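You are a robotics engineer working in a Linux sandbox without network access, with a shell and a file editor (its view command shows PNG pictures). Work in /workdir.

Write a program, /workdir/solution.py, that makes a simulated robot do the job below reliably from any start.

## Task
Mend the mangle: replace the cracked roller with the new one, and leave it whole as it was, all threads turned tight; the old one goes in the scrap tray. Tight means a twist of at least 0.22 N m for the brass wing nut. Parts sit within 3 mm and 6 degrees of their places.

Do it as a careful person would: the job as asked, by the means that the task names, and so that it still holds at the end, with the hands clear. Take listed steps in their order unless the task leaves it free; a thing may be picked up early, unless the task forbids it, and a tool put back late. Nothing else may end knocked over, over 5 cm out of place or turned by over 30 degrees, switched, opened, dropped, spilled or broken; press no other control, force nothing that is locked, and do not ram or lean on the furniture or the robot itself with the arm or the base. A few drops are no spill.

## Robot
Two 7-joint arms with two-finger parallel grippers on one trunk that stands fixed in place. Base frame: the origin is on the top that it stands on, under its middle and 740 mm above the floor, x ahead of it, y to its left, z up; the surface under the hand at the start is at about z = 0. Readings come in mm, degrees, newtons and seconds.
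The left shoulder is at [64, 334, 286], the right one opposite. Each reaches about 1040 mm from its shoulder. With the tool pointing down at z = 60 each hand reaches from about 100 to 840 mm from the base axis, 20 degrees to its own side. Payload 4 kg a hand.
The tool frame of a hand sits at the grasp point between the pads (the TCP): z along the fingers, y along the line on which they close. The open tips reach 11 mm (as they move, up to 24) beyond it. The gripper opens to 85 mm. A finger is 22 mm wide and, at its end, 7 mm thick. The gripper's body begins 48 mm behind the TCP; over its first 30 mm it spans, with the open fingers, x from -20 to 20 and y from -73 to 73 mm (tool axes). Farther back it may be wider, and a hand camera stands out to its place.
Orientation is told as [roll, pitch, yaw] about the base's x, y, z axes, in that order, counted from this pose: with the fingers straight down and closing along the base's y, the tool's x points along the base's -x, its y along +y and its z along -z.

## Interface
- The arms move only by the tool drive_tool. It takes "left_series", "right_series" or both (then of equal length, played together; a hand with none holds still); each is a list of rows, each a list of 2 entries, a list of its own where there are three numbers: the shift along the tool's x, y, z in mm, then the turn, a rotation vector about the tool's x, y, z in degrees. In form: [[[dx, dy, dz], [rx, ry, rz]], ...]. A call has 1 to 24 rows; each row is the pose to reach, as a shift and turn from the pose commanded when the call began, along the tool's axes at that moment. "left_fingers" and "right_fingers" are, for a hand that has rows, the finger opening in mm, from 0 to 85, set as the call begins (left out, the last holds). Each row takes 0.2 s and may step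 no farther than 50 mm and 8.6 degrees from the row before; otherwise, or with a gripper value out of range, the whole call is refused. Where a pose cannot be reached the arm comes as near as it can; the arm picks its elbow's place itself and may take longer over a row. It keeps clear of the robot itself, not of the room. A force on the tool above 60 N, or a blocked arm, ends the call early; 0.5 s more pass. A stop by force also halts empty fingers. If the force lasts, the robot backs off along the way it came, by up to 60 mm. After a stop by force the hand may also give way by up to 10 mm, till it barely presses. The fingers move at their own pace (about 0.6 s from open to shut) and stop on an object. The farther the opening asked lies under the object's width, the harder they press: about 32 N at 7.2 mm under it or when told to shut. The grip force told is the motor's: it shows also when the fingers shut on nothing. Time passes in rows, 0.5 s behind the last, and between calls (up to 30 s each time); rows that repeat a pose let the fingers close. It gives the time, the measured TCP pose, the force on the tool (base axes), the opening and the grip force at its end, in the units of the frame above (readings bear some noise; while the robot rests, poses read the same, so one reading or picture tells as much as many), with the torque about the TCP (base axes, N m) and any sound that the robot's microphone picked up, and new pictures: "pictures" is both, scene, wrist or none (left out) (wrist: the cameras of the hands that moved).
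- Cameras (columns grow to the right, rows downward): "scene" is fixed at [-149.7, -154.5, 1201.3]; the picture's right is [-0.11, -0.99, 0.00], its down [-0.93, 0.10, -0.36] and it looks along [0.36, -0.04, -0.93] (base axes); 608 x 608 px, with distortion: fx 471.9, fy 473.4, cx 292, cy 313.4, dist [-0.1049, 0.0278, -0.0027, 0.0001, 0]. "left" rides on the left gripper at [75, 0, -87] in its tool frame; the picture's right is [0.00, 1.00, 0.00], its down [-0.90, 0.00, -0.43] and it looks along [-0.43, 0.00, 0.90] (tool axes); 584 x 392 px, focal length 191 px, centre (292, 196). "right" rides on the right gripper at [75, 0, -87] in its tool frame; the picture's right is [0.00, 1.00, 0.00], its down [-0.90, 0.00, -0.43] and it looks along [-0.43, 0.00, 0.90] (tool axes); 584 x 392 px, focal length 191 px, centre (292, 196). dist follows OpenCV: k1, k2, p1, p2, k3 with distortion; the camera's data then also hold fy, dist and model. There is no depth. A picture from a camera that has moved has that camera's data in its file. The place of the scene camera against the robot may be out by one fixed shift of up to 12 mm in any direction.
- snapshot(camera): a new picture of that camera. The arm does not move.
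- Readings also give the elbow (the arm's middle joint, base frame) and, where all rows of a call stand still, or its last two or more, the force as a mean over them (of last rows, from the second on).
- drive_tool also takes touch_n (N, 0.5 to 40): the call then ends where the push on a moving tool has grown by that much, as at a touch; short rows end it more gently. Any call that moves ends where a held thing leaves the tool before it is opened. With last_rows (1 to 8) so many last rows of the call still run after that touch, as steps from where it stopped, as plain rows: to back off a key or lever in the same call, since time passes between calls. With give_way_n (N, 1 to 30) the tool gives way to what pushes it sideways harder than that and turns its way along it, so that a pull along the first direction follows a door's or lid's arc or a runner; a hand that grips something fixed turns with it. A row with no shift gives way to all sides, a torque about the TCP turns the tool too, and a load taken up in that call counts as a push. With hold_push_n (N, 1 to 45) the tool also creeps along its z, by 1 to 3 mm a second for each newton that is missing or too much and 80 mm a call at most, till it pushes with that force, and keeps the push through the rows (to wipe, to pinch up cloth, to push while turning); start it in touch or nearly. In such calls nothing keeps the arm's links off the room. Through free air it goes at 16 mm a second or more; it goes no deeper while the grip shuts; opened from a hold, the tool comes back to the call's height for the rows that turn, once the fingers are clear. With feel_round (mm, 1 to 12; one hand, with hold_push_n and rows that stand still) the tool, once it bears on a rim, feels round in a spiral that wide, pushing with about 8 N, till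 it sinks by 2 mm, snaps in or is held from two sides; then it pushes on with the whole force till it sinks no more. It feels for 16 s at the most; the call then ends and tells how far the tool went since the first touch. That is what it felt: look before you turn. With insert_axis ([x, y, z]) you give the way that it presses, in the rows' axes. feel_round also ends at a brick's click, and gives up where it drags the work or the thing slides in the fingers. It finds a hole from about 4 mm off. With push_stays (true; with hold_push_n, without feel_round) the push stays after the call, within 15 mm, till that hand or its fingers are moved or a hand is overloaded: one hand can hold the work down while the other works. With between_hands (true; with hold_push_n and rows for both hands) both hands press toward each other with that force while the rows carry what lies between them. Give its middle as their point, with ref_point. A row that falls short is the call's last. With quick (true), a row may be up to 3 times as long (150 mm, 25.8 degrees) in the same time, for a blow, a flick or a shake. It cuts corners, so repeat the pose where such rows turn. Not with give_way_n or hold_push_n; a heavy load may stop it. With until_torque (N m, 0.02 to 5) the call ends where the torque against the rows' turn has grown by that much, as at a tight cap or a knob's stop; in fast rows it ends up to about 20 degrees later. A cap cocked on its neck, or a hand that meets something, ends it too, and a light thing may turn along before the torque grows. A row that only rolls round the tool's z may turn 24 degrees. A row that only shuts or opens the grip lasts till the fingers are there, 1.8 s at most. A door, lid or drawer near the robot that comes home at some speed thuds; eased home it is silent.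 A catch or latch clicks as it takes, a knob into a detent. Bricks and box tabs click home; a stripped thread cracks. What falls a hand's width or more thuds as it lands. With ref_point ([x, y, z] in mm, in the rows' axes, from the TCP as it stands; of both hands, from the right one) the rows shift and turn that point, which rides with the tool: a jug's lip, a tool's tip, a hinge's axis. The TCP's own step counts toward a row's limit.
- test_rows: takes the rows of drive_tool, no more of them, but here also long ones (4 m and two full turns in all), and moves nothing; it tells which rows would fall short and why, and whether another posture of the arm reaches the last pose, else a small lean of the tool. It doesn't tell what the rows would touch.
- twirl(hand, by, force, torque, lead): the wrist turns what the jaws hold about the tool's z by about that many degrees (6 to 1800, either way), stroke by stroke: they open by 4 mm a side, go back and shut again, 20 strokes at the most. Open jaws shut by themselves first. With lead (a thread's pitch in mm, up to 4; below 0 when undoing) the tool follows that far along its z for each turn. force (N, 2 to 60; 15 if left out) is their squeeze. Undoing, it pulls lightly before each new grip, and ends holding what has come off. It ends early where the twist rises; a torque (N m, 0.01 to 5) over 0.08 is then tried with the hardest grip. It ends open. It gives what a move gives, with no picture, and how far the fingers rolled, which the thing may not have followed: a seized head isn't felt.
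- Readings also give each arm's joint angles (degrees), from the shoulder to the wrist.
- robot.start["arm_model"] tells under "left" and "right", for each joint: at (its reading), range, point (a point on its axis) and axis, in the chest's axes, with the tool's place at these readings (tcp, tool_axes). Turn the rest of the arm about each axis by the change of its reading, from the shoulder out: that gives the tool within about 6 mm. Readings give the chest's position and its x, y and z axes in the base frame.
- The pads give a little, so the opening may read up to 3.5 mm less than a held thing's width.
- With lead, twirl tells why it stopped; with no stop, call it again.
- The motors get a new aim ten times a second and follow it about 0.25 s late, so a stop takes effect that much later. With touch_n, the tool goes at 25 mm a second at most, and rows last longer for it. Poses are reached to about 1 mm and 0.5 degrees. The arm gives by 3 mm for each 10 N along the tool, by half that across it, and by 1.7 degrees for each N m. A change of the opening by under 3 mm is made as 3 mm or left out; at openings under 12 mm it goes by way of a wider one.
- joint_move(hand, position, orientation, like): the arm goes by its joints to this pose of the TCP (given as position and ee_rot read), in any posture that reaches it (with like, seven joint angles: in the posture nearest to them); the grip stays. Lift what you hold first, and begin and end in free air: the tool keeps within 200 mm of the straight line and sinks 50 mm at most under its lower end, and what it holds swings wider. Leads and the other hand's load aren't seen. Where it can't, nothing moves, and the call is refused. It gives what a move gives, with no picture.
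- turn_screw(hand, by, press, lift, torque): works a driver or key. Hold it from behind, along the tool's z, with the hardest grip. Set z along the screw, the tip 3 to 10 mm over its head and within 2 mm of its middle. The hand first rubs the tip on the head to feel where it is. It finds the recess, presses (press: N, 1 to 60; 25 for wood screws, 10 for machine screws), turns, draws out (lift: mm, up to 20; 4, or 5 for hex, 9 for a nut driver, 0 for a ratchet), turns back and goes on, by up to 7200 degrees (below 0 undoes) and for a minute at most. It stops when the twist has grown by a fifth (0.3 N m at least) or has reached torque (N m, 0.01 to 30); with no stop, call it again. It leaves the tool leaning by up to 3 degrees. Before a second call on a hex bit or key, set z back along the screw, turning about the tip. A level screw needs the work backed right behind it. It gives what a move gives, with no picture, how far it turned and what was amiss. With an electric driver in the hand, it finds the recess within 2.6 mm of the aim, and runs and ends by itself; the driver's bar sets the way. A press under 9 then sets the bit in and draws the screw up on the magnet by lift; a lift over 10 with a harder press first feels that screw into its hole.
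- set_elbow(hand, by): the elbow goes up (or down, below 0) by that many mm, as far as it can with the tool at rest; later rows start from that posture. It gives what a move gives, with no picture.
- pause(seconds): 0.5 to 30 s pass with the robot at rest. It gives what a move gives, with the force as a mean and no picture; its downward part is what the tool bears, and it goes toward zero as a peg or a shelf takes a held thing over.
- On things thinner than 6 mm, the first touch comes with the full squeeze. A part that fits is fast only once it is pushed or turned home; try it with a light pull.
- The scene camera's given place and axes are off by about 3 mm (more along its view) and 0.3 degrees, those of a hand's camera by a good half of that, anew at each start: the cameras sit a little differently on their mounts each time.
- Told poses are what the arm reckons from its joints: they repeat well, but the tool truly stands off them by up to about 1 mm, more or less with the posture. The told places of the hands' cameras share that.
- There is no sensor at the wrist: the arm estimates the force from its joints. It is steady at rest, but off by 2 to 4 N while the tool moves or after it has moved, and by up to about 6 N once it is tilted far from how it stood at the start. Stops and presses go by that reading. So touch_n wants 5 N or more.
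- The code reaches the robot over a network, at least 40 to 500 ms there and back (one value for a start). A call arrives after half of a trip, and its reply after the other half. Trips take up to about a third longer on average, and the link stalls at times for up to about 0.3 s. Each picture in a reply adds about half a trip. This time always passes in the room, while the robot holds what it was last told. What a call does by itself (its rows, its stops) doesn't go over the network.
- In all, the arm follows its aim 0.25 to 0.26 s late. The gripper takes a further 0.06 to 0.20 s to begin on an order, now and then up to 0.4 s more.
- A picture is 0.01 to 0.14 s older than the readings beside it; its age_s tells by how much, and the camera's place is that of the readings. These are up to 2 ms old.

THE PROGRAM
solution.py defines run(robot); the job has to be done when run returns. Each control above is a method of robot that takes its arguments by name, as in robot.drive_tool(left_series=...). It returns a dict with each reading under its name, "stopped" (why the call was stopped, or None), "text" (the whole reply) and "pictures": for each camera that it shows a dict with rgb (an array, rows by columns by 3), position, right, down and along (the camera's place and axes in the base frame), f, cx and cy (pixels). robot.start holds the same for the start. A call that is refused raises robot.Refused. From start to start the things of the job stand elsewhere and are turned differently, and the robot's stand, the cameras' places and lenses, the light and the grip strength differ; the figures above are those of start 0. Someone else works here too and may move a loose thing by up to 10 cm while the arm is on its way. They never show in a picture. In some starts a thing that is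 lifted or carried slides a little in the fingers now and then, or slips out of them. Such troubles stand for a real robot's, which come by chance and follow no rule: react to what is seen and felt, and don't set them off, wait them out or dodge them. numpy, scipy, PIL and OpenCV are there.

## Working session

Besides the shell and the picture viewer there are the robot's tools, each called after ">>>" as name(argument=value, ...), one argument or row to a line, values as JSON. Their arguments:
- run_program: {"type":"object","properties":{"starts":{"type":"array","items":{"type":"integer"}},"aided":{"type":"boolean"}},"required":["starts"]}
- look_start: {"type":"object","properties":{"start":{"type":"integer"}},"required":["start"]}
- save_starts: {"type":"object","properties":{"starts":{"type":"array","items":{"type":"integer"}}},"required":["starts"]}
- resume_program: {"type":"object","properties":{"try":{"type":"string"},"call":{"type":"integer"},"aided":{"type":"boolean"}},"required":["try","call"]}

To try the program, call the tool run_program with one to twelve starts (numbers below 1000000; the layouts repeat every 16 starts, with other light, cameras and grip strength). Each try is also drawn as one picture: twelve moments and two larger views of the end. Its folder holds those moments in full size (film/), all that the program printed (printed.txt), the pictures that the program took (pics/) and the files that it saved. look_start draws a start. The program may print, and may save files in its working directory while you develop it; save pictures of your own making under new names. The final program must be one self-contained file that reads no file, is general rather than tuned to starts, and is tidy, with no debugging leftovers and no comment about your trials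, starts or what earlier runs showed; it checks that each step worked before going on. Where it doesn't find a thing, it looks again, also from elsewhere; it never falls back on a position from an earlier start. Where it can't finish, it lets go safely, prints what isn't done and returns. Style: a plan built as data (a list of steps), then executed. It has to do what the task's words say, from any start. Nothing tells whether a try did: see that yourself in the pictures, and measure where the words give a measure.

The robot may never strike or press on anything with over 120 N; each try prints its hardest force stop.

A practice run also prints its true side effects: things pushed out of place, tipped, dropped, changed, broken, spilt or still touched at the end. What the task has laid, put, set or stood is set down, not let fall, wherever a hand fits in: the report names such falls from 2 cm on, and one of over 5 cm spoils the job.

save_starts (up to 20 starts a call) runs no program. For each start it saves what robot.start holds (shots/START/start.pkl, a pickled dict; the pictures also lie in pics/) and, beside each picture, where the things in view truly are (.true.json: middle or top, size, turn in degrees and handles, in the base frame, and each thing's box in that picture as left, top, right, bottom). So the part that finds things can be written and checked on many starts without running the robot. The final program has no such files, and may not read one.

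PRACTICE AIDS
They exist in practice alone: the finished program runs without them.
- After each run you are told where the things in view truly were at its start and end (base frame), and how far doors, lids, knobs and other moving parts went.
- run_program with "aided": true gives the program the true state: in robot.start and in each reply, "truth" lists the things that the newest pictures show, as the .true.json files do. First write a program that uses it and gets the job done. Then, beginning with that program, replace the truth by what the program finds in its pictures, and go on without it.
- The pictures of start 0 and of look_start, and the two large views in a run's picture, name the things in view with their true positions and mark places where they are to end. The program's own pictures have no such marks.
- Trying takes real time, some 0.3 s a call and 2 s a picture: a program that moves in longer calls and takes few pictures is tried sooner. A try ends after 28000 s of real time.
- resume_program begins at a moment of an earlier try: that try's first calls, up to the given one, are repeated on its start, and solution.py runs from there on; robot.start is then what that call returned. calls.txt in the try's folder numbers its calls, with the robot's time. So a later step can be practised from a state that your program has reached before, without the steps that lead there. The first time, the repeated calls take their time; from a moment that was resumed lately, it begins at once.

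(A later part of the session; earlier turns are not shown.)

```bash
cd /workdir; cat src/h_job.py
```

```text
# ---------------------------------------------------------------- turning a wing nut

TIGHT_TORQUE = 0.5  # N m; the reading is rough, so this is well above the 0.22 asked for
NUT_SWING_OPENING, NUT_GRIP_HEIGHT = 52, 26.4


class Turning:
    """A hand that turns a nut on its stud, half a turn at a time, and so feels where the stud truly is."""

    def __init__(self, hold, nut):
        self.hold, self.arm, self.nut = hold, hold.arm, nut[:3, 3].copy()
        self.idle_torques = [self.torque]

    @property
    def torque(self):
        return self.arm.reading("ft_torque")[2]

    @property
    def roll(self):
        return self.arm.polar(self.arm.aim)[3]

    def stroke(self, degrees, step, **options):
        """Turn the nut and follow it along the thread; the answer is why the hand stopped, if it did."""
        arm = self.arm
        start, roll = arm.pose, self.roll
        step = step if angle(arm.aim[:3, 2], -Z) < 0.6 else min(step, 8)
        stopped = arm.twist(degrees, step, self.nut, Z * PITCH * degrees / 360, **options)
        motion, turned = arm.pose @ inverse(start), self.roll - roll
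        if abs(turned) > 120:
            self.nut[:2] += np.linalg.solve(np.eye(2) - motion[:2, :2], (apply(motion, self.nut) - self.nut)[:2])
        self.nut[2] = np.clip(self.nut[2] + PITCH * turned / 360, NUT_Z, THREAD_START)
        return stopped

    def grip_again(self, degrees):
        """Open the fingers, turn the hand back, and shut them on the nut's boss."""
        arm = self.arm
        arm.fingers(NUT_SWING_OPENING)
        self.idle_torques.append(self.torque)
        over = shift(self.nut + NUT_GRIP_HEIGHT * Z) @ turn(Z, heading(arm.aim[:, 1]) - 90 + degrees) @ FINGERS_DOWN
        if stopped := arm.twist(degrees, 23, arm.aim[:3, 3], (over - arm.aim)[:3, 3]):
            raise Setback(stopped)
        if apart(arm.aim, over)[1] > 0.4:
            arm.run(straight(arm.aim, over, NEAR_PACE))
        self.idle_torques.append(self.torque)
        self.hold.shut()

    def comes_off(self):
        arm, rest = self.arm, self.arm.aim
        arm.run([raised(rest, 5)] * 2)
        if arm.pose[2, 3] > rest[2, 3] + 3.2:
            return True
        arm.run([rest])
        return False

    def off(self):
        for _ in range(24):
            if stopped := self.stroke(max(STROKE_END - self.roll, 0), 20):
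                raise Setback(stopped)
            if self.nut[2] > THREAD_START - PITCH and self.comes_off():
                return
            if self.roll > STROKE_END - 10:
                self.grip_again(-180)
        raise Setback("the nut does not come off")

    def tighten(self):
        """Go on in small steps, reading the twist at rest; the answer is whether the nut became tight."""
        twists = [0.0]
        for _ in range(12):
            self.stroke(-3, 2)
            twists.append(self.torque - np.mean(self.idle_torques[-6:]))
            if np.mean(twists[-2:]) > TIGHT_TORQUE:
                return True
        return False

    def on(self):
        self.arm.run([raised(self.arm.aim, -0.7)])
        for _ in range(24):
            if self.roll < 10 - STROKE_END:
                self.grip_again(180)
            nearly_down = self.nut[2] < NUT_Z + 2
            if self.stroke(-min(self.roll + STROKE_END, 190), 8 if nearly_down else 20, until_torque=0.4) and self.tighten():
                if self.nut[2] > NUT_Z + 2:
                    raise Setback("the nut binds before it is down")
                return
        raise Setback("the nut does not become tight")


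# ---------------------------------------------------------------- the skills

ATTEMPTS = 12
SURVEYS = [[(300, 0, 0), (200, 25, -20), (330, 50, 0)], [(200, -15, -20), (350, 25, 0), (280, 75, 0)]]


class Job:
    """The skills that the plan's steps call on."""

    def __init__(self, robot):
        self.rig = Rig(robot)
        self.scene = Scene(self.rig.trunk)
        self.planner = Planner(self.rig, self.scene)
        self.arm = None
        self.hold = None

    # -- moving about

    def go_along(self, arm, leg, **options):
        """A leaning hand swings the elbow out, so it goes in short stretches; while a part is astray, it feels its way."""
        leaning = any(angle(pose[:3, 2], -Z) > 30 for pose in leg)
        if any(thing.astray for thing in self.scene.things.values()):
            options["touch_n"] = 18
        for stretch in [leg[first:first + 6] for first in range(0, len(leg), 6)] if leaning else [leg]:
            if leaning and self.scene.beyond_edges(arm.reading("elbow")[None]).max() > -120:
                arm.raise_elbow()
            if stopped := arm.follow(stretch, **options):
                arm.raise_elbow()
                arm.rise(30, NEAR_PACE, touch_n=18)
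                raise Setback(stopped)

    def cross(self, arm, goal, opening=None):
        up, across, down = self.planner.way(arm, goal, max(opening or 0, arm.opening), self.hold)
        for leg, fingers in ((up, None), (across, opening), (down, None)):
            if leg is across or apart(arm.aim, leg[-1])[0] > 1:
                self.go_along(arm, leg, fingers=fingers, tested=leg is across and len(leg) > 1)

    def unwind(self, arm, goal):
        """Undo the winding of the shoulder, as near to the goal as the arm can stand upright."""
        for share, roll in itertools.product((1, 0.5, 0), (0, 90)):
            pose = arm.upright(share * arm.polar(goal)[1], roll)
            with contextlib.suppress(Stuck):
                if self.planner.roomy(arm, pose, 25, self.hold):
                    self.cross(arm, pose)
                    arm.unwind(pose)
                    return

    def travel(self, arm, goal, opening=None):
        if self.arm is not arm:
            self.park()
        self.arm = arm
        try:
            with contextlib.suppress(Stuck):
                self.cross(arm, goal, opening)
                if not arm.wound_up:
                    return
            self.unwind(arm, goal)
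            self.cross(arm, goal, opening)
        except Setback:
            self.planner.failures.append((arm, goal))
            raise

    def park(self):
        if self.arm:
            self.travel(self.arm, self.planner.parking(self.arm))
            self.arm.raise_elbow()
            self.arm.parked, self.arm = self.arm.bodies(), None

    # -- looking

    def find_eyes(self):
        for arm in self.rig.arms:
            arm.find_eye()

    def look_around(self, stations):
        """Pictures from high above the bench; a station is a radius, an inward bearing and a lean."""
        self.park()
        arms = sorted(self.rig.arms, key=lambda arm: arm.outward * arm.pose[1, 3])
        views = [arm.look() for arm in arms]
        for arm in arms:
            arm.swing_to(arm.from_polar(200, 0, 450))
        views.append(self.rig.overview())
        for arm in arms:
            for radius, bearing, lean in stations:
                arm.swing_to(arm.from_polar(radius, -arm.outward * bearing, 380, lean_y=lean))
                views.append(arm.look())
            arm.swing_to(arm.from_polar(200, 0, 450))
            arm.parked = arm.bodies()
        return views

    def park_both(self):
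        for self.arm in self.rig.arms:
            self.park()

    def survey(self):
        scene, views = self.scene, []
        for stations in SURVEYS:
            views += self.look_around(stations)
            if scene.find_mangle(views):
                break
        else:
            raise Setback("the mangle is nowhere to be seen")
        scene.find_leaflet(views)
        for thing in map(scene.things.get, ("scrap tray", "new roller", "roller rest", "new roller")):
            thing.pose = next((poses[0] for poses in scene.candidates(thing, views, *WHOLE_BENCH, 4)), None)
        scene.map_bench(views)
        self.park_both()

    def guesses(self, thing):
        """Where to look for a thing: where it was, in its seat, round about where it was, then all over the bench."""
        if thing.pose is not None:
            last, views = thing.pose, []
            yield last
            if thing.astray:
                yield self.scene.mangle @ thing.seat
            for side in spun(Z, 90):
                point = apply(shift(*last[:2, 3], 0) @ turn(Z, 45) @ side, [140, 0, 200])
                views += self.inspect(thing, shift(point), count=1)
            yield from (poses[0] for poses in self.scene.candidates(thing, views, last[:3, 3], (300, 300), 3))
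        for stations in SURVEYS:
            views = self.look_around(stations)
            self.park_both()
            yield from (poses[0] for poses in self.scene.candidates(thing, views, *WHOLE_BENCH, 5))

    def look_from(self, arm, pose):
        self.travel(arm, pose)
        return arm.look()

    def inspect(self, thing, guess, count=2):
        """Close pictures of where a thing may be, or none if no camera gets there."""
        for _ in range(3):
            arm, poses = self.planner.viewpoints(thing, guess, self.arm) or (None, [])
            with contextlib.suppress(Setback):
                return [self.look_from(arm, pose) for pose in poses[:count]]
        return []

    def confirm(self, thing, guess, looks=3):
        """Whether a thing is found from close by; if it lies otherwise than guessed, it gets another look."""
        views = self.inspect(thing, guess)
        if views and thing.astray:
            self.scene.identify_neighbours(thing, guess, views)
        if not views or not self.scene.identify(thing, guess, views):
            return False
        as_guessed = apart(thing.pose, guess)[0] < 40 and angle(thing.pose[:3, 2], guess[:3, 2]) < 45
        return as_guessed or looks == 1 or self.confirm(thing, thing.pose, looks - 1)

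    def locate(self, name):
        thing = self.scene.things[name]
        if not any(self.confirm(thing, guess) for guess in self.guesses(thing)):
            raise Lost(f"the {name} is nowhere to be seen")

    # -- taking and setting down

    def rise_clear(self, arm):
        arm.rise((self.planner.clear_above(arm.aim, arm.opening) - arm.aim)[2, 3], 2 * NEAR_PACE)

    def withdraw(self, hold):
        self.hold = None
        hold.arm.fingers(max(hold.opening, hold.arm.opening + 4))
        self.rise_clear(hold.arm)

    def take(self, hold, pose):
        arm, part = hold.arm, hold.part
        self.travel(arm, self.planner.clear_above(pose, hold.opening), hold.opening)
        try:
            arm.run(straight(arm.aim, pose, NEAR_PACE), touch_n=10)
            hold.shut()
            if stud := self.scene.stud_under(part, part.pose):
                turning = Turning(hold, part.pose)
                turning.off()
                self.scene.mangle = shift(*0.7 * (turning.nut[:2] - stud.pose[:2, 3]), 0) @ self.scene.mangle
            arm.run(straight(arm.aim, self.planner.clear_above(arm.aim, hold.width, hold), NEAR_PACE), touch_n=25)
        except Setback:
            self.planner.failures.append((arm, pose))
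            part.astray = True
            if hold.firm:
                arm.rise((pose - arm.aim)[2, 3], 2 * TOUCH_PACE, touch_n=8)
            self.withdraw(hold)
            raise
        self.hold = hold

    def drag(self, part):
        """Draw a part that no grip reaches into the open, with the tips of the shut fingers."""
        if not (choice := self.planner.drag(part)):
            raise Setback("no grip reaches it")
        hold, pose, way = choice
        arm = hold.arm
        self.travel(arm, self.planner.clear_above(pose, 0), 0)
        try:
            if arm.lower(pose) < 10:
                pressing = raised(arm.aim, -2.5)
                arm.follow([pressing] + straight(pressing, shift(way) @ pressing, NEAR_PACE), touch_n=30)
                part.pose = shift(way) @ part.pose
        finally:
            self.planner.failures.append((arm, pose))
            self.rise_clear(arm)
            arm.fingers(WIDE_OPEN / 2)

    def check_hold(self, view):
        """See how the part sits in the fingers; it counts as having slid only if that fits plainly better."""
        hold, part = self.hold, self.hold.part
        kind, others, tool = part.kind, self.scene.bodies(part), hold.arm.pose
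        hold.check()
        steady = sight(kind, tool @ hold.inside, [view], others, LEVEL, 3, tool)
        pads = tool @ shift(0, 0, 12)
        slid = best_of(sight(kind, raised(pads, -drop) @ turn(Y, pitch) @ inverse(pads) @ steady.pose,
                             [view], others, BETWEEN_PADS, 4, tool)
                       for drop in (0, 6) for pitch in (0, 10, -10, 22, -22))
        part.pose = (slid if slid.quality > max(steady.quality + 0.1, CONVINCING) else steady).pose
        hold.inside = inverse(tool) @ part.pose

    def hover(self, place):
        """Carry the part to just above its place; the answer is the hand's pose for when it has landed."""
        hold = self.hold
        pose = self.planner.landing(hold, place.poses(), leeway=LEEWAY)[1]
        if pose is None:
            raise Setback("it cannot be set down from this grip")
        self.travel(hold.arm, self.planner.clear_above(pose, hold.width, hold))
        return pose

    def put(self, place):
        hold, arm, part = self.hold, self.hold.arm, self.hold.part
        self.hover(place)
        view = arm.look()
        self.check_hold(view)
        place.look_again(view)
        pose = self.hover(place)
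        high = arm.lower(pose)
        if high > place.slack() and isinstance(place, Seat) and hold.firm:
            arm.feel_round()
            high = arm.lower(pose)
        hold.check()
        if high > place.slack():
            self.planner.failures.append((arm, pose))
            arm.rise(20, NEAR_PACE)
            raise Setback(f"it came to rest {high:.0f} mm too high")
        part.pose = pose @ hold.inside
        try:
            if self.scene.stud_under(part, part.pose):
                Turning(hold, raised(arm.pose, -high) @ hold.inside).on()
                part.pose = self.scene.mangle @ part.seat
        finally:
            self.withdraw(hold)
        place.landed = True

    def let_go(self):
        """After a setback: set down what is still held, and guess where a part went that is not."""
        for _ in range(3):
            if self.hold and self.hold.firm:
                with contextlib.suppress(Setback):
                    self.put(Aside(self.scene, self.hold.part))
        if hold := self.hold:
            if hold.firm:
                hold.arm.rise(-hold.arm.aim[2, 3], NEAR_PACE, touch_n=8)
            held = hold.arm.pose @ hold.inside
            below = self.scene.ground(held[:3, 3], hold.part)
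            hold.part.pose = shift(below) @ turn(Z, heading(held[:, 0])) @ hold.part.kind.lying(HERE)
            hold.part.astray = True
            self.withdraw(hold)

    def bring(self, name, kind_of_place):
        """Bring a part to its place, by way of the bench if no grip leads there, and see that it is there."""
        part = self.scene.things[name]
        place, daring = kind_of_place(self.scene, part), 0
        for _ in range(ATTEMPTS):
            try:
                for sought in (*place.landmarks, name):
                    self.locate(sought)
                if place.reached():
                    return
                place.landed = False
                if choice := self.planner.route(place, self.arm, daring):
                    stop, hold, pose = choice
                    self.take(hold, pose)
                    daring = 0
                    self.put(stop)
                else:
                    daring = min(daring + 4, 16)
                    self.drag(part)
            except Setback as setback:
                print(f"Trying again with the {name}: {setback}")
                self.let_go()
        raise Setback(f"the {name} could not be brought to its place")


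# ---------------------------------------------------------------- the plan

Step = namedtuple("Step", "words skill arguments", defaults=[()])

STACK = ["wing nut, plain end", "wing nut, crank end", "pressure bar",
         "spring, plain end", "spring, crank end", "block, plain end", "block, crank end"]
PLAN = [
    Step("find how the hands' cameras sit", Job.find_eyes),
    Step("survey the bench", Job.survey),
    Step("find the new roller", Job.locate, ["new roller"]),
    *[Step(f"take off the {name}", Job.bring, [name, Aside]) for name in STACK],
    Step("lay the cracked roller in the scrap tray", Job.bring, ["cracked roller", ScrapTray]),
    Step("fit the new roller", Job.bring, ["new roller", Seat]),
    *[Step(f"refit the {name}", Job.bring, [name, Seat]) for name in reversed(STACK)],
    Step("see that the cracked roller is still in the scrap tray", Job.bring, ["cracked roller", ScrapTray]),
    Step("take the hands clear", Job.park),
]


def run(robot):
    job = Job(robot)
    for done, step in enumerate(PLAN):
        try:
            step.skill(job, *step.arguments)
        except (Setback, Lost) as reason:
            print(f"Stopped: {reason}. Not done:", "; ".join(step.words for step in PLAN[done:]))
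            with contextlib.suppress(Setback):
                job.let_go()
                job.park()
            return
    print("The mangle is mended.")
```

```bash
cd /workdir; cat src/g_grips.py
```

```text
# ---------------------------------------------------------------- choosing grips and ways

@dataclass
class Hold:
    """A part in a hand: its pose in the tool frame, and the opening of the fingers on it and round it."""
    arm: Arm
    part: Thing
    inside: np.ndarray
    width: int
    opening: int

    @property
    def firm(self):
        return abs(self.arm.opening - self.width) < 3.5

    def shut(self):
        """Close the fingers; a lying nut that is taken by its wing tips may roll over till they hold its boss."""
        self.arm.fingers(0)
        if self.part.kind is NUTS and self.width == WING_SPAN and not self.firm:
            self.inside, self.width = shift(0, 0, -7) @ self.inside @ turn(Z, 90), BOSS_WIDTH
        if not self.firm:
            raise Setback(f"the fingers shut to {self.arm.opening:.0f} mm, not {self.width} mm")

    def check(self):
        if not self.firm:
            raise Setback("it has slipped out of the fingers")


ROOMY, TIGHT = 12.0, 1.0
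LEEWAY = 4.0  # allowed once a part is in the hand, as it never sits there quite as planned
TRAVEL_FLOOR = 40.0
STROKE_END = 90.0
DRAG_LENGTH = 55.0


def cheapest(options, further):
    """Nearly the best of some (cost, option) pairs; `further` completes an option and tells what that adds."""
    best, feasible = (np.inf, None), 0
    for cost, option in sorted(options, key=lambda pair: pair[0]):
        if cost >= best[0] - 0.1 * feasible:
            break
        extra, whole = further(option)
        feasible += np.isfinite(extra)
        if cost + extra < best[0]:
            best = cost + extra, whole
    return best


class Planner:
    """Works out how the hands can look at things, take them and carry them, without moving anything."""

    def __init__(self, rig, scene):
        self.rig, self.scene = rig, scene
        self.failures = []

    def gap(self, pose, opening, hold, obstacles, floor=TRAVEL_FLOOR):
        moving = [Body(hand(round(opening)), pose)] + ([hold.part.at(pose @ hold.inside)] if hold else [])
        return self.scene.gap(moving, obstacles, floor)

    def obstacles(self, arm, without=None):
        other = self.rig.other(arm)
        return self.scene.bodies(without) + [Body(MAST, HERE), Body(ARM_ROOM, arm.foot), Body(ARM_BASE, other.foot),
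                                             Body(HAND_ROOM, other.parked[-1].pose), *other.parked[:-1]]

    def roomy(self, arm, pose, margin, hold=None):
        return self.gap(pose, arm.opening, hold, self.obstacles(arm, hold and hold.part)) > margin

    def effort(self, arm, pose, leeway=0):
        """The cost of a pose as such: the arm's strain, the hand's lean, and whether the like has failed before."""
        failed = sum(ramp(norm((pose - where)[:2, 3]), 70, 20) * ramp(apart(pose, where)[1], 25, 5)
                     for who, where in self.failures if who is arm)
        return arm.strain(pose, leeway) + angle(pose[:3, 2], -Z) / 20 + 2 * failed

    def crowding(self, hold, pose, leeway=0, daring=0):
        """The cost of the open hand's way down to a part and up again; on a stud it has to swing round, too.

        The models of the clutter are generous, so a hand that feels its way may go `daring` mm into them.
        """
        arm, part, corners, least = hold.arm, hold.part, hand(hold.opening).corners, TIGHT - leeway
        if np.any(apply(pose, corners)[:, 2] < np.where(corners[:, 2] > 0, -3, 6) + least):
            return np.inf
        poses = [raised(pose, height) for height in (0, 12, 30, 55, 90, 130, 175, 225) if pose[2, 3] + height < 310]
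        if self.scene.stud_under(part, pose @ hold.inside):
            radius, bearing, height, roll, *lean = arm.polar(pose)
            if norm(lean) > 5 or abs(roll) > STROKE_END + 15:
                return np.inf
            poses += [arm.from_polar(radius, bearing, height, share * STROKE_END) for share in (-1, -0.5, 0, 0.5, 1)]
        gap, obstacles = np.inf, self.obstacles(arm, part)
        for step in poses:
            gap = min(gap, self.gap(step, hold.opening, None, obstacles, floor=-ROOMY))
            if gap < least - daring or np.isinf(arm.strain(step, leeway)):
                return np.inf
        return max(7 - gap, 0) / 3 + max(least - gap, 0)

    def holds(self, part, lying):
        """Every way to close the fingers on a part that lies so, each with its cost; their tips may graze the bench."""
        kind = part.kind
        lying = kind.squared(lying)
        underside = apply(lying, kind.shape.corners)[:, 2].min()
        lying, bottom = raised(lying, max(-underside, 0)), (underside + TIGHT if underside > 3 else -1.2)
        for grip, sign, tilt in itertools.product(kind.grips, (1, -1), range(-50, 51, 10)):
            across = sign * lying[:3, :3] @ grip.axis
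            if abs(across[2]) > grip.slope:
                continue
            tips = (from_axes(across, unit(across[2] * across - Z), apply(lying, grip.centre))
                    @ shift(grip.ahead, 0, 0) @ turn(Y, tilt))
            lowest = apply(tips, box((-11, 11), (-grip.width / 2 - 7, grip.width / 2 + 7), [0]))[:, 2].min()
            depth = min(grip.depths[1], (lowest - bottom) / -tips[2, 2])
            if depth < grip.depths[0]:
                continue
            pose = tips @ shift(0, 0, depth - fingertip(grip.width))
            facing = lying if kind.round_about is None else lying @ turn(swing(Y, grip.axis) * kind.round_about)
            for arm in self.rig.arms:
                cost = grip.cost + self.effort(arm, pose)
                for spare, penalty in ((20, 0), (9, 0.8)):
                    yield cost + penalty, (Hold(arm, part, inverse(pose) @ facing, grip.width, grip.width + spare), pose)

    def landing(self, hold, places, leeway=0):
        """The cost and the hand's pose for setting a held part down at the best of some places."""
        outside = inverse(hold.inside)
        options = [(cost + angle(pose[:3, 2], -Z) / 40, pose) for cost, place in places
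                   if (pose := place @ outside)[2, 2] < -0.15]

        def further(pose):
            cost = self.effort(hold.arm, pose, leeway)
            if np.isfinite(cost) and self.scene.stud_under(hold.part, pose @ hold.inside):
                cost += abs(hold.arm.polar(pose)[3] - STROKE_END) / 20
            return (cost if np.isinf(cost) else cost + self.crowding(hold, pose, leeway)), pose

        return cheapest(options, further)

    def pick(self, part, lying, places, busy=None, daring=0):
        """The best hold, with the hand's pose, by which a part that lies so can be taken to one of the places."""
        def further(option):
            cost = self.crowding(*option, daring=daring)
            return (cost if np.isinf(cost) else cost + self.landing(option[0], places)[0]), option

        options = [(cost + 0.4 * (hold.arm is not busy), (hold, pose)) for cost, (hold, pose) in self.holds(part, lying)]
        return cheapest(options, further)[1]

    def leads_on(self, stop, pose, place):
        """Whether a part set down in this pose can be taken on to its place, or at least be set more upright."""
        if pose[2, 2] > 0.6:
            pose = turned_in_place(pose, turn(swing(pose[:3, 2], Z)))
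        more_upright = [(cost, spot) for cost, spot in stop.poses() if spot[2, 2] > pose[2, 2] + 0.5]
        return any(self.pick(place.part, pose, places) for places in (place.poses(), more_upright))

    def route(self, place, busy, daring):
        """A part's next stop, on the bench if no grip leads to its place, with the hold and the hand's pose."""
        part, stop = place.part, Aside(self.scene, place.part)
        if choice := self.pick(part, part.pose, place.poses(), busy, daring):
            return place, *choice
        for _ in range(8):
            if not (choice := self.pick(part, part.pose, stop.poses(), busy, daring)):
                return None
            landed = self.landing(choice[0], stop.poses())[1] @ choice[0].inside
            if self.leads_on(stop, landed, place):
                stop.spots = [(cost - 3 * np.allclose(spot, landed), spot) for cost, spot in stop.spots]
                break
            stop.spots = [(cost + 3 * ramp(apart(spot, landed)[1], 70, 0), spot) for cost, spot in stop.spots]
        return stop, *choice

    def ways_out(self, part):
        """The shifts along the bench that bring a part farther into the open, each with its cost."""
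        scene, kind = self.scene, part.kind
        rooms, others, outline = scene.room(part), scene.bodies(part) + scene.trunk, apply(part.pose, kind.shape.corners)
        for way in (DRAG_LENGTH * side[:3, 0] for side in spun(Z, 15)):
            gaps = [scene.gap([part.at(shift(share * way) @ part.pose)], others, -30) for share in np.linspace(0, 1, 8)]
            if min(gaps) > min(gaps[0] - 1, TIGHT) and scene.lookup(scene.top, outline + way).all():
                rolling = 0 if kind.round_about is None else norm(np.cross(unit(way), part.pose[:3, :3] @ kind.round_about))
                yield 2 * rolling + sum(3 * ramp(scene.lookup(room, outline + way).min(), 100, 0) for room in rooms), way

    def drag(self, part):
        """A hold with shut fingers, the pose in which their tips bear on a part, and the shift that draws it into the open."""
        corners = apply(part.pose, part.kind.shape.corners)
        top, options = shift(*corners.mean(0)[:2], corners[:, 2].max()), []
        ways = sorted(self.ways_out(part), key=lambda pair: pair[0])[:3]
        for arm, side, tilt in itertools.product(self.rig.arms, spun(Z, 15), range(-45, 46, 15)):
            pose = top @ side @ FINGERS_DOWN @ turn(Y, tilt) @ shift(11 * np.sign(tilt), 0, -fingertip(0))
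            options += [(cost + self.effort(arm, pose), (Hold(arm, part, HERE, 0, 0), pose, way)) for cost, way in ways]

        def further(option):
            hold, pose, way = option
            return max(self.crowding(hold, shift(share * way) @ pose, LEEWAY) for share in (0, 0.5, 1)), option

        return cheapest(options, further)[1]

    def clear_above(self, pose, opening, hold=None):
        """The lowest pose over this one from which all the way up is roomy, or as roomy as it gets."""
        heights, bodies = np.arange(10, max(330 - pose[2, 3], 20), 6)[::-1], self.scene.bodies(hold and hold.part)
        needed = min(self.gap(raised(pose, 500), opening, hold, bodies) - 0.1, ROOMY + 1)
        crowded = (height for height in heights if self.gap(raised(pose, height), opening, hold, bodies) < needed)
        return raised(pose, next(crowded, 4) + 6)

    def way(self, arm, goal, opening, hold):
        """The three legs of the lowest clear way to a goal: up, across and down."""
        ends, obstacles = (arm.aim, goal), self.obstacles(arm, hold and hold.part)
        gaps = [min(self.gap(end, opening, hold, obstacles), ROOMY) for end in ends]
        leeway = next((extra for extra in (0, 4, 8, 16) if np.isfinite(arm.strain(arm.aim, extra))), 30) + LEEWAY + 1
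        pace = GENTLE_PACE if hold else TRAVEL_PACE

        def clear(poses, needed):
            return (all(np.isfinite(arm.strain(pose, leeway)) for pose in poses)
                    and all(self.gap(pose, opening, hold, obstacles) >= needed for pose in poses))

        def overhead(end, gap, height, needed):
            """A roomy pose at that height over an end of the way, or a little aside where something overhangs it."""
            rise = max(height - end[2, 3], 0)
            for aside in [0 * X] + [far * side[:3, 0] for far in (min(rise / 4, 30), rise / 2) for side in spun(Z, 45)]:
                top = shift(aside + rise * Z) @ end
                if clear([top], needed) and clear(straight(end, top, TRAVEL_PACE), min(gap, needed) - 2):
                    yield top

        for needed in (ROOMY, ROOMY / 3, min(gaps) - 1):
            tops = [None, None]
            for height in np.arange(min(end[2, 3] for end in ends), 500, 20):
                up, over = tops = [next(overhead(end, gap, height, needed), top) for end, gap, top in zip(ends, gaps, tops)]
                for bulge in () if up is None or over is None else (0, 120, -120):
                    if clear(across := arm.arc(up, over, bulge, pace), needed):
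                        return straight(arm.aim, up, GENTLE_PACE), across, straight(over, goal, GENTLE_PACE)
        raise Stuck("there is no clear way")

    def viewpoints(self, thing, guess, busy):
        """The arm and two poses from which its camera looks down on a thing from close by.

        They lie apart along a long thing, and far apart along the bore of a block that has toppled.
        """
        kind, blockers = thing.kind, [body for body in self.scene.bodies(thing) if body.shape is not STUD]
        middle, far = apply(guess, kind.shape.centre), 110 + kind.shape.radius * 0.6
        aside, line = 28 + kind.shape.radius / 4, guess[:3, 0] * (not kind.small)
        if kind is BLOCKS and abs(guess[2, 2]) < 0.5:
            aside, line = 110, guess[:3, 2]
        options = []
        for arm, yaw, lean in itertools.product(self.rig.arms, range(-180, 180, 30), (0, 25)):
            facing = shift(middle) @ turn(Z, heading(arm.aim[:, 1]) - 90 + yaw) @ FINGERS_DOWN @ turn(Y, lean)
            cost = abs(yaw) / 180 + lean / 12 + 3 * norm(np.cross(facing[:3, 1], line)) + (arm is not busy)
            for ahead, extra in itertools.product((20, -5), (0, 40, 90, 150, 220)):
                eyes = [[ahead + 15 * side, aside * side, -far - extra] for side in (-1, 1)]
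                options.append((cost + (extra - ahead) / 60, (arm, [facing @ shift(eye - CAMERA_IN_TOOL) for eye in eyes])))

        def further(option):
            arm, poses = option
            effort = max(self.effort(arm, pose) for pose in poses)
            above = (raised(pose, up) for pose in poses for up in (0, 60, 120))
            if np.isinf(effort) or not all(self.roomy(arm, pose, ROOMY + 3) for pose in above):
                return np.inf, option
            eyes = [apply(pose, CAMERA_IN_TOOL) for pose in poses]
            hidden = sum(first_hit(blockers, eye, unit(middle - eye)[None])[0] < norm(middle - eye) - 30 for eye in eyes)
            return effort + 2 * hidden, option

        return cheapest(options, further)[1]

    def parking(self, arm):
        """A high pose as far out to the arm's own side as the walls allow."""
        poses = [arm.from_polar(200, arm.outward * bearing, 450) for bearing in (70, 45, 20, 0)]
        return next((pose for pose in poses if self.roomy(arm, pose, 25)), poses[-1])


# ---------------------------------------------------------------- places for a part

@dataclass
class Place:
    """Where a part is to go: the poses that will do, a last look before it lands, and the test afterwards."""
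    scene: Scene
    part: Thing
    landed: bool = False
    landmarks = []

    def look_again(self, view):
        pass

    def slack(self):
        """How far above its expected height the part may come to rest."""
        return 15.0


class Seat(Place):
    correction = HERE

    def poses(self):
        seat = self.correction @ self.scene.mangle @ self.part.seat
        if self.part.kind is NUTS:
            return [(0, raised(seat, THREAD_START - NUT_Z) @ spin) for spin in spun(Z, 15)]
        return [(0, seat @ twin) for twin in ([HERE] if self.part.kind is BARS else self.part.kind.twins)]

    def look_again(self, view):
        if self.part.kind.small:
            self.correction = self.scene.mangle_by_studs(view) @ inverse(self.scene.mangle)

    def slack(self):
        return 3.1 if self.part.kind is NUTS else 7.0

    def reached(self):
        """A nut may look seated and yet be loose, so it also has to have been screwed on to the end."""
        return self.scene.in_seat(self.part) and (self.landed or self.part.kind is not NUTS)


class Aside(Place):
    def spots(self):
        """Bare spots near the part's seat: it had best stand upright, or else lie where there is room to right it."""
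        scene, kind = self.scene, self.part.kind
        rooms, cells = scene.room(self.part), scene.cells[::2, ::2].reshape(-1, 3)
        cells = cells[scene.lookup(rooms[0], cells) > 25]
        remote = norm((cells - (scene.mangle @ self.part.seat)[:3, 3])[:, :2]) / 300
        spots = []
        for rotation in combined(spun(Z, 30), kind.rests + kind.settling):
            lying = kind.lying(turn(Z, heading(scene.mangle[:, 0])) @ rotation)
            outline, lean = cells[:, None] + apply(lying, kind.shape.skin[::12]), angle(lying[:3, 2], Z)
            free, from_tall, from_edge = [scene.lookup(room, outline).min(1) for room in rooms]
            wanted = 2 if lean > 60 else 1
            costs = (remote + lean / 5 + 100 * (free < 15) + wanted * (
                1.5 * ramp(free, 45 * wanted, 15) + 3 * ramp(from_tall, 100 * wanted, 15) + 2 * ramp(from_edge, 140 * wanted, 15)))
            spots += [(costs[at], shift(cells[at]) @ lying)
                      for at in np.argsort(costs).take([0, 2, 6, 12, 22, 40, 70, 120, 200], mode="clip") if free[at] >= 15]
        return spots

    def poses(self):
        least = min((cost for cost, _ in self.spots), default=0)
        return [(cost - least, pose) for cost, pose in self.spots]

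    def reached(self):
        return apply(self.part.pose, self.part.kind.shape.corners)[:, 2].min() < 5


class ScrapTray(Place):
    landmarks = ["scrap tray"]

    def poses(self):
        tray = self.scene.things["scrap tray"].pose
        return [(0, raised(tray, 4) @ twin @ self.part.kind.lying(HERE)) for twin in spun(Z, 180)]

    def reached(self):
        inside = apply(inverse(self.scene.things["scrap tray"].pose) @ self.part.pose, ROLLER.corners)
        return np.all(abs(inside) < [150, 50, 56])
```

```bash
cd /workdir; cat src/e_arm.py src/f_scene.py
```

```text
# ---------------------------------------------------------------- the arms

WIDE_OPEN = 85
TRAVEL_PACE, GENTLE_PACE, NEAR_PACE, TOUCH_PACE = 40.0, 20.0, 5.0, 1.2  # mm for each row


class Setback(Exception):
    """Something did not go as it was meant to, but may at another try."""


class Stuck(Setback):
    """An arm cannot go a way from the posture that it is in."""


class Lost(Exception):
    """A thing cannot be found anywhere."""


def eased(count):
    """Shares of a way, in steps of 1 / count at most, that begin and end gently."""
    speeds = np.ones(int(np.ceil(count)) + (count > 1))
    speeds[[0, -1]] = 0.5
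    return np.cumsum(speeds) / speeds.sum()


def between(start, goal, share):
    return shift(share * (goal - start)[:3, 3]) @ start @ turn(rotation_vector(inverse(start) @ goal), share)


def straight(start, goal, pace):
    length, degrees = apart(start, goal)
    return [between(start, goal, share) for share in eased(max(length / pace, degrees / 7, 1))]


def raised(pose, height):
    return shift(0, 0, height) @ pose


class Arm:
    """One arm: its readings, its reach and its plain moves."""

    def __init__(self, rig, side):
        self.rig, self.side = rig, side
        model = rig.readings["arm_model"][side]
        shoulder = np.array([*model["point"][0][:2], model["point"][1][2]])
        self.shoulder = rig.readings["chest position"] + shoulder @ np.array(rig.readings["chest axes"])
        self.foot, self.outward = shift(*self.shoulder[:2], 0), np.sign(self.shoulder[1])
        self.bearing_sign = np.sign(model["axis"][0][2])
        self.roll_sign = -np.sign(np.dot(model["axis"][-1], model["tool_axes"][2]))
        self.eye = CAMERA_IN_TOOL
        self.aim, self.parked = self.pose, self.bodies()

    def reading(self, name):
        return np.asarray(self.rig.readings[f"{self.side}_{name}"], float)

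    @property
    def pose(self):
        pose = shift(self.reading("position"))
        pose[:3, :3] = Rotation.from_euler("xyz", self.reading("ee_rot"), degrees=True).as_matrix()
        return pose @ FINGERS_DOWN

    @property
    def opening(self):
        return float(self.reading("grip_width"))

    @property
    def wound_up(self):
        """Whether the shoulder's joints have turned against each other till one is near its end."""
        return abs(self.reading("joint angles")[:3]).max() > 160

    def bodies(self):
        joints = [self.shoulder, self.reading("elbow"), apply(self.pose, -WRIST_TO_TCP * Z)]
        return [Body(link, shift(a) @ turn(swing(Z, b - a))) for link, a, b in zip(ARM_LINKS, joints, joints[1:])
                ] + [Body(hand(round(self.opening)), self.pose)]

    def elbow(self, pose):
        """Where the elbow is for a pose, when it stands upright."""
        wrist = apply(pose, -WRIST_TO_TCP * Z) - self.shoulder
        span = norm(wrist)
        rise = np.degrees(np.arccos((span ** 2 + UPPER_ARM ** 2 - FOREARM ** 2) / (2 * span * UPPER_ARM)))
        return self.shoulder + UPPER_ARM * apply(turn(unit(np.cross(wrist, Z)), rise), unit(wrist))

    def polar(self, pose):
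        """A pose as the wrist's radius and bearing from the shoulder, the TCP's height, roll and lean."""
        wrist = apply(pose, -WRIST_TO_TCP * Z) - self.shoulder
        local = turn(Z, -heading(wrist)) @ pose
        lean = swing(-Z, local[:3, 2])
        return np.array([norm(wrist[:2]), heading(wrist), pose[2, 3], heading((turn(-lean) @ local)[:, 0]), *lean[:2]])

    def from_polar(self, radius, bearing, height, roll=0, lean_x=0, lean_y=0):
        pose = (shift(self.shoulder) @ turn(Z, bearing) @ shift(radius, 0, 0) @ turn([lean_x, lean_y, 0])
                @ turn(Z, roll + 180) @ FINGERS_DOWN @ shift(0, 0, WRIST_TO_TCP))
        return raised(pose, height - pose[2, 3])

    def upright(self, bearing, roll):
        """A pose in which the upper arm can stand straight up."""
        return self.from_polar(FOREARM, bearing, self.shoulder[2] + UPPER_ARM - WRIST_TO_TCP, roll)

    def strain(self, pose, leeway=0):
        """How awkward a pose is for the arm: 0 is easy, and infinite is out of its reach."""
        wrist = apply(pose, -WRIST_TO_TCP * Z)
        radius, bearing, _, roll = self.polar(pose)[:4]
        span = norm(wrist - self.shoulder)
        if (min(span - 250, 722 - span, radius - 105, 112 - abs(bearing - 12 * self.outward)) < -leeway
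                or span > UPPER_ARM + FOREARM - 3 or angle(wrist - self.elbow(pose), pose[:3, 2]) > 112 + leeway):
            return np.inf
        return np.interp(abs(roll), [90, 155, 180], [0, 1, 5]) + ramp(span, 600, 722) + 0.5 * ramp(span, 280, 249)

    def arc(self, start, goal, bulge=0, pace=TRAVEL_PACE):
        """The way between two poses round the shoulder, which keeps the wrist within its range."""
        first, last = self.polar(start), self.polar(goal)
        roll = self.roll_sign * self.reading("joint angles")[-1]
        first[3] = roll + wrap(first[3] - roll) if abs(first[3]) > 150 else first[3]

        def along(share):
            radius, *rest = first + share * (last - first)
            return self.from_polar(radius + bulge * np.sin(np.pi * share), *rest)

        steps = [apart(along(share), along(share + 0.05)) for share in np.arange(0, 1, 0.05)]
        return [along(share) for share in eased(max(*20 * np.max(steps, axis=0) / [pace, 8], 1))]

    def drive(self, rows, fingers=None, tested=False, **options):
        """Drive the rows and keep track of the commanded pose; the answer is why the arm stopped, if it did."""
        options[f"{self.side}_series"] = np.round(rows, 3).tolist()
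        if tested and self.rig.call("test_rows", **options).get(f"{self.side} hand would fall short"):
            raise Stuck("the arm cannot go that way")
        if fingers is not None:
            options[f"{self.side}_fingers"] = float(min(fingers, WIDE_OPEN))
        stopped = self.rig.call("drive_tool", **options)["stopped"]
        goal, unloaded = self.aim @ shift(rows[-1][0]) @ turn(rows[-1][1]), norm(self.reading("wrist_force")) < 5
        short = np.any(np.greater(apart(self.pose, goal), (12, 5)))
        self.aim = between(goal, self.pose, 1 if stopped or short else 0.3 * unloaded)
        if short and not stopped:
            raise Stuck("the arm fell short of its aim")
        return stopped

    def follow(self, poses, **options):
        while poses:
            steps = [inverse(self.aim) @ pose for pose in poses[:24]]
            rows = list(itertools.takewhile(lambda row: norm(row[1]) < 170,
                                            [(step[:3, 3], rotation_vector(step)) for step in steps]))
            if stopped := self.drive(rows, **options):
                return stopped
            poses = poses[len(rows):]
        return None

    def run(self, poses, **options):
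        if stopped := self.follow(poses, **options):
            raise Setback(stopped)

    def raise_elbow(self):
        with contextlib.suppress(Setback):
            self.rig.call("set_elbow", hand=self.side, by=200)

    def unwind(self, goal):
        """Go by the joints to a pose high above everything, in the plainest posture that reaches it."""
        _, bearing, _, roll = self.polar(goal)[:4]
        turned = Rotation.from_matrix((goal @ FINGERS_DOWN)[:3, :3]).as_euler("xyz", degrees=True)
        self.raise_elbow()
        self.rig.call("joint_move", hand=self.side, position=goal[:3, 3].tolist(), orientation=turned.tolist(),
                      like=np.array([self.bearing_sign * bearing, 0, 0, 90, 0, 90, self.roll_sign * roll]).tolist())
        self.aim = self.pose

    def swing_to(self, goal):
        try:
            self.run(self.arc(self.aim, goal), tested=True)
        except Stuck:
            self.unwind(goal)

    def rise(self, height, pace, **options):
        """Go straight up, or down if the height is negative."""
        return self.follow(straight(self.aim, raised(self.aim, height), pace), **options)

    def lower(self, pose):
        """Go down toward a pose till something is touched, slowest where that is likely; the answer is how far too high."""
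        for height, pace in ((max((self.aim - pose)[2, 3] - 28, 8), TOUCH_PACE), (8, NEAR_PACE), (-18, TOUCH_PACE)):
            if (self.aim - pose)[2, 3] > height + 1 and self.rise(height - (self.aim - pose)[2, 3], pace, touch_n=7):
                break
        return (self.pose - pose)[2, 3]

    def fingers(self, opening):
        self.drive(np.zeros((1, 2, 3)), opening)

    def feel_round(self):
        """Rub the held part round on what it has met, till it finds its way down."""
        with contextlib.suppress(Stuck):
            self.drive(np.zeros((3, 2, 3)), hold_push_n=8, feel_round=5, insert_axis=(-self.aim[2, :3]).tolist())
        self.aim = self.pose

    def twist(self, degrees, step, centre, offset, **options):
        """Turn anticlockwise about the upright line through a point, and meanwhile move by an offset.

        With the elbow off to one side the hand may stop short; the elbow is then stood up for the next move.
        """
        shares = np.linspace(0, 1, int(abs(degrees) / step) + 2)[1:]
        poses = [shift(centre + share * offset) @ turn(Z, share * degrees) @ shift(-centre) @ self.aim for share in shares]
        axis = -Z if step > 8 else self.aim[2, :3]
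        try:
            return self.drive([((inverse(self.aim) @ pose)[:3, 3], axis * share * degrees)
                               for share, pose in zip(shares, poses)], **options)
        except Stuck:
            self.raise_elbow()
            return None

    def look(self):
        return View(self.rig.picture(self.side), self.rig.bodies(), apply(self.pose, self.eye))

    def find_eye(self):
        """Learn how the camera sits on its mount from where it sees the open pads."""
        self.fingers(WIDE_OPEN)
        view = View(self.rig.picture(self.side), [], apply(self.pose, self.eye))
        pads = fit([Body(OPEN_PADS, HERE)], self.pose, [view], [], UNTURNED, 8)
        pads = fit([Body(OPEN_PADS, HERE)], pads.pose, [view], [], UNTURNED, 3)
        if pads.support < CONVINCING:
            raise Setback(f"the {self.side} camera does not show the fingers")
        self.eye = apply(inverse(pads.pose), view.eye)


class Rig:
    """The whole robot, with its latest readings."""

    def __init__(self, robot):
        self.robot, self.readings = robot, dict(robot.start)
        self.arms = [Arm(self, "left"), Arm(self, "right")]
        self.trunk = [Body(MAST, HERE)] + [Body(ARM_BASE, arm.foot) for arm in self.arms]

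    def call(self, control, **arguments):
        try:
            reply = getattr(self.robot, control)(**arguments)
        except self.robot.Refused as refusal:
            raise Stuck(f"{control} was refused: {refusal}") from refusal
        self.readings.update(reply)
        return reply

    def other(self, arm):
        return self.arms[1 - self.arms.index(arm)]

    def bodies(self):
        return self.trunk + [link for arm in self.arms for link in arm.bodies()]

    def picture(self, camera):
        return self.call("snapshot", camera=camera)["pictures"][camera]

    def overview(self):
        picture = self.picture("scene")
        return View(picture, self.bodies(), picture["position"])


# ---------------------------------------------------------------- what is known of the bench

CELL = 10.0
LEDGES = (40, 126, 148, 194)
ASKEW = [shift(0, side, 0) @ turn([0, dip, yaw]) for side, dip, yaw in itertools.product((0, 22, -22), (0, 9, -9), (0, 7, -7))]
WHOLE_BENCH = np.array([300.0, 0.0, 0.0]), (400, 1050)


class Scene:
    """The mangle, the loose things, the clutter, the bare parts of the bench and its edges."""

    def __init__(self, trunk):
        self.trunk = trunk
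        ends = {"plain end": shift(STUD_X, 0, 0), "crank end": turn(Z, 180) @ shift(STUD_X, 0, 0)}
        things = [Thing("pressure bar", BARS, shift(0, 0, BAR_Z)), Thing("scrap tray", TRAYS), Thing("roller rest", RESTS),
                  Thing("cracked roller", OLD_ROLLERS, shift(0, 0, ROLLER_Z)),
                  Thing("new roller", NEW_ROLLERS, shift(0, 0, ROLLER_Z))]
        for name, kind, height in (("wing nut", NUTS, NUT_Z), ("spring", SPRINGS, SPRING_Z), ("block", BLOCKS, BLOCK_Z)):
            things += [Thing(f"{name}, {end}", kind, raised(stud, height)) for end, stud in ends.items()]
        self.things = {thing.name: thing for thing in things}
        self.frame = [Body(FRAME, HERE, "green"), Body(CROSS_BEAM, HERE, "green"), Body(LOWER_ROLLER, HERE, "white"),
                      Body(CRANK, HERE, "black")] + [Body(STUD, stud) for stud in ends.values()]
        self.mangle, self.clutter = None, []
        self.walls, self.overhang = np.zeros((0, 3)), 0.0
        self.cells = grid(np.arange(-250, 950, CELL), np.arange(-1150, 1150, CELL), [0.0])[:, :, 0]
        self.top = self.bare = np.ones(self.cells.shape[:2], bool)

    def bodies(self, without=None):
        """All that is known to be there; a part that has gone astray may also have fallen into its seat."""
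        fixed = [body._replace(pose=self.mangle @ body.pose) for body in self.frame if self.mangle is not None]
        loose = [thing for thing in self.things.values() if thing is not without and thing.pose is not None]
        return (fixed + self.clutter + [thing.at(thing.pose) for thing in loose]
                + [thing.at(self.mangle @ thing.seat) for thing in loose if thing.astray])

    def in_seat(self, part):
        seat = self.mangle @ part.seat
        length, degrees = apart(part.kind.like(part.pose, seat), seat)
        lean = angle(part.pose[:3, 2], Z) if part.kind is NUTS else degrees
        return length < (2.4 if part.kind.shape is ROLLER else 3.5) and lean < 7

    def stud_under(self, part, pose):
        """The stud that a nut in this pose sits on, if any."""
        for stud in self.bodies():
            offset = (pose - stud.pose)[:3, 3]
            if part.kind is NUTS and stud.shape is STUD and norm(offset[:2]) < 4 and offset[2] > BAR_Z and pose[2, 2] > 0.9:
                return stud
        return None

    def ground(self, point, without):
        """The point below this one where something would come to rest."""
        return point - min(first_hit(self.bodies(without), point, -Z[None])[0], point[2]) * Z

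    def find_mangle(self, views):
        parts = [thing for thing in self.things.values() if thing.seat is not None and thing.kind is not NEW_ROLLERS]
        whole = self.frame + [part.at(part.seat) for part in parts]
        places = search(outline_probes(155, 50, 25, 6), "green", views, [], *WHOLE_BENCH, 8, range(0, 180, 6), 3)
        fits = [fit(whole, place @ end, views, [], SLIDING, 15) for _, place in places for end in spun(Z, 180)]
        best = max(fits, key=lambda fitted: fitted.support, default=None)
        if best is None or best.support < CONVINCING:
            return False
        self.mangle = best.pose
        for part in parts:
            part.pose = self.mangle @ part.seat
        return True

    def mangle_by_studs(self, view):
        """Where the mangle is by the studs in a close picture."""
        studs = [body for body in self.frame if body.shape is STUD]
        fitted = fit(studs, self.mangle, [view], [body for body in self.bodies() if body.shape is not STUD], ACROSS, 2)
        return fitted.pose if fitted.support > CONVINCING else self.mangle

    def find_leaflet(self, views):
        probes = apply(PAGE, outline_probes(170, 100, 85, 0)).round()
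        places = search(probes, "printed", views, self.bodies(), *WHOLE_BENCH, 12, range(0, 360, 8), 3)
        fits = [fit([Body(LEAFLET, HERE, "white")], place, views, self.bodies(), SLIDING, 30)
                for score, place in places if score > max(0.3, 0.8 * places[0][0])]
        if fits:
            self.clutter.append(Body(LEAFLET_STAND, max(fits, key=lambda fitted: fitted.support).pose, "white"))

    def spots(self, thing, views, middle, reach, count):
        """The places, best first, where the pictures show a patch of a thing's size and colour."""
        kind, others = thing.kind, self.bodies(thing)
        areas = [(middle * [1, 1, 0], reach)]
        if kind.small:
            areas += [(self.mangle[:3, 3] + level * Z, (170, 170)) for level in LEDGES]
        found = []
        for centre, half in areas if views else ():
            cell = 3 if kind.small and max(half) < 350 else 5
            for score, spot in search(kind.probes, kind.colour, views, others, centre, half, cell, kind.search_yaws, count):
                step = self.ground(spot[:3, 3] + 12 * Z, thing)[2] - centre[2]
                if abs(step) < 11:
                    found.append(Sighting(score, raised(spot, step)))
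        return best_first(found)[:count]

    def candidates(self, thing, views, middle, reach, count):
        """The spots where a thing may be, best first, each with the likeliest ways for it to lie there."""
        found = [(score, recognise(thing.kind, spot, views, self.bodies(thing)))
                 for score, spot in self.spots(thing, views, middle, reach, count)]
        found.sort(key=lambda pair: -pair[0] - pair[1][0].quality)
        return [[sighting.pose for sighting in sightings] for _, sightings in found]

    def identify(self, thing, guess, views):
        """Find a thing in close pictures, where it is guessed to be or near there."""
        kind, others = thing.kind, self.bodies(thing)
        spins = spun(Z, 30, 180) if kind is NUTS else [HERE]
        best = best_of(sharpen(kind, guess @ spin, views, others) for spin in spins)
        if best.quality < PLAIN:
            slips = ASKEW if thing.astray and not kind.small else spins
            seats = [] if thing.seat is None else [self.mangle @ thing.seat @ slip for slip in slips]
            nearby = self.candidates(thing, views, guess[:3, 3], (130, 130), 2)
            other = best_of(sharpen(kind, pose, views, others) for pose in itertools.chain(seats, *nearby))
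            if other.quality > best.quality + (0.1 if best.quality >= CONVINCING else 0):
                best = other
        if best.quality < CONVINCING:
            return False
        thing.pose = right_way_round(best.pose, guess, views, others) if kind is BLOCKS else kind.like(best.pose, guess)
        thing.astray = False
        self.overhang = np.maximum(self.overhang, self.beyond_edges(apply(thing.pose, kind.shape.corners))).clip(0, 30)
        return True

    def identify_neighbours(self, part, guess, views):
        """Find again the things round a fallen part, as it may have knocked them aside."""
        for thing in self.things.values():
            if (thing is not part and thing.pose is not None and thing.pose[2, 3] < 50
                    and thing.kind.shape.distance(apply(inverse(thing.pose), guess[None, :3, 3]), 80.0) < 80):
                self.identify(thing, thing.pose, views)

    def vote(self, colour, views, without=None):
        """For each cell of the bench, the share of the views of it in which it has that colour."""
        points, agreed, asked = self.cells.reshape(-1, 3), 0.0, 0.02
        for view in views:
            weight = view.sees(points, self.bodies(without)) * unit(points - view.eye)[:, 2] ** 2
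            agreed, asked = agreed + weight * view.shows(colour, points), asked + weight
        return (agreed / asked).reshape(self.bare.shape)

    def footprints(self, bodies):
        covered = np.zeros(self.bare.shape, np.uint8)
        for shape, pose, _ in bodies:
            corners = (apply(pose, shape.corners) - self.cells[0, 0])[:, 1::-1] / CELL
            cv2.fillConvexPoly(covered, cv2.convexHull(corners.round().astype(np.int32)), 1)
        return covered > 0

    def bench_edge(self, facing, views, covered):
        """The first long straight line on the bench top, going from the mangle along the x of `facing`."""
        reaches = np.arange(280, 1000, 4.0)
        points = apply(facing, grid(reaches, np.arange(-300, 301, 20), [0.0])[:, :, 0])
        agreed, asked = 0.0, 3.0
        for view in views:
            shown = view.sees(points.reshape(-1, 3), self.bodies()).reshape(points.shape[:2])
            weight = (shown & ~self.lookup(covered, points)) * unit(points - view.eye)[..., 2] ** 2
            weight, tones = np.minimum(weight[4:], weight[:-4]), sample(view.tones, view.project(points)[0])
            agreed = agreed + (weight * ramp(contrast(tones[4:] - tones[:-4]), 0.04, 0.15)).sum(1)
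            asked = asked + weight.sum(1)
        reach = reaches[3 + np.argmax(agreed / asked >= 0.8 * (agreed / asked).max())]
        return [*facing[:2, 0], -reach - facing[:2, 0] @ facing[:2, 3]]

    def map_bench(self, views):
        """Find the bench's edges, where it is bare, and what else stands on it."""
        covered = ndimage.binary_dilation(self.footprints(self.bodies() + self.trunk), iterations=4)
        edges = np.array([self.bench_edge(self.mangle @ side, views, covered) for side in spun(Z, 90)])
        self.walls = edges[edges[:, 0] > -0.7]
        self.top = (self.cells[..., :2] @ edges[:, :2].T + edges[:, 2]).max(-1) < -CELL
        self.bare = self.top & (self.vote("bench", views) > 0.6)
        strange = ndimage.binary_opening((self.vote("gaudy", views) > 0.6) & self.top & ~covered, np.ones((3, 3)))
        lumps, count = ndimage.label(strange)
        for lump in range(1, count + 1):
            foot = self.cells[ndimage.binary_dilation(lumps == lump)]
            self.clutter.append(Body(Shape([np.vstack([foot, foot + 110 * Z])]), HERE, "yellow"))

    def room(self, without):
        """For each cell, how far it is from what is not bare bench, from tall things and from the bench's edges."""
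        bodies = self.bodies(without) + self.trunk
        tall = [body for body in bodies if apply(body.pose, body.shape.corners)[:, 2].max() > 60]
        return [CELL * ndimage.distance_transform_edt(free)
                for free in (self.bare & ~self.footprints(bodies), ~self.footprints(tall), self.top)]

    def lookup(self, values, points):
        index = np.round((points - self.cells[0, 0])[..., :2] / CELL).astype(int).clip(0, np.array(values.shape) - 1)
        return values[index[..., 0], index[..., 1]]

    def beyond_edges(self, points):
        """How far points reach past each edge of the bench that a wall may stand along."""
        return (points[:, :2] @ self.walls[:, :2].T + self.walls[:, 2]).max(0)

    def gap(self, bodies, obstacles, floor):
        """The least distance from the bodies to the obstacles, the floor and the nearest that a wall can be."""
        points = np.vstack([apply(body.pose, body.shape.skin) for body in bodies])
        studs = np.vstack([apply(stud.pose, STUD.skin[::3]) for stud in obstacles if stud.shape is STUD])
        return min(distance(obstacles, points).min(), distance(bodies, studs).min(), points[:, 2].min() - floor,
                   (self.overhang - self.beyond_edges(points)).min())
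```

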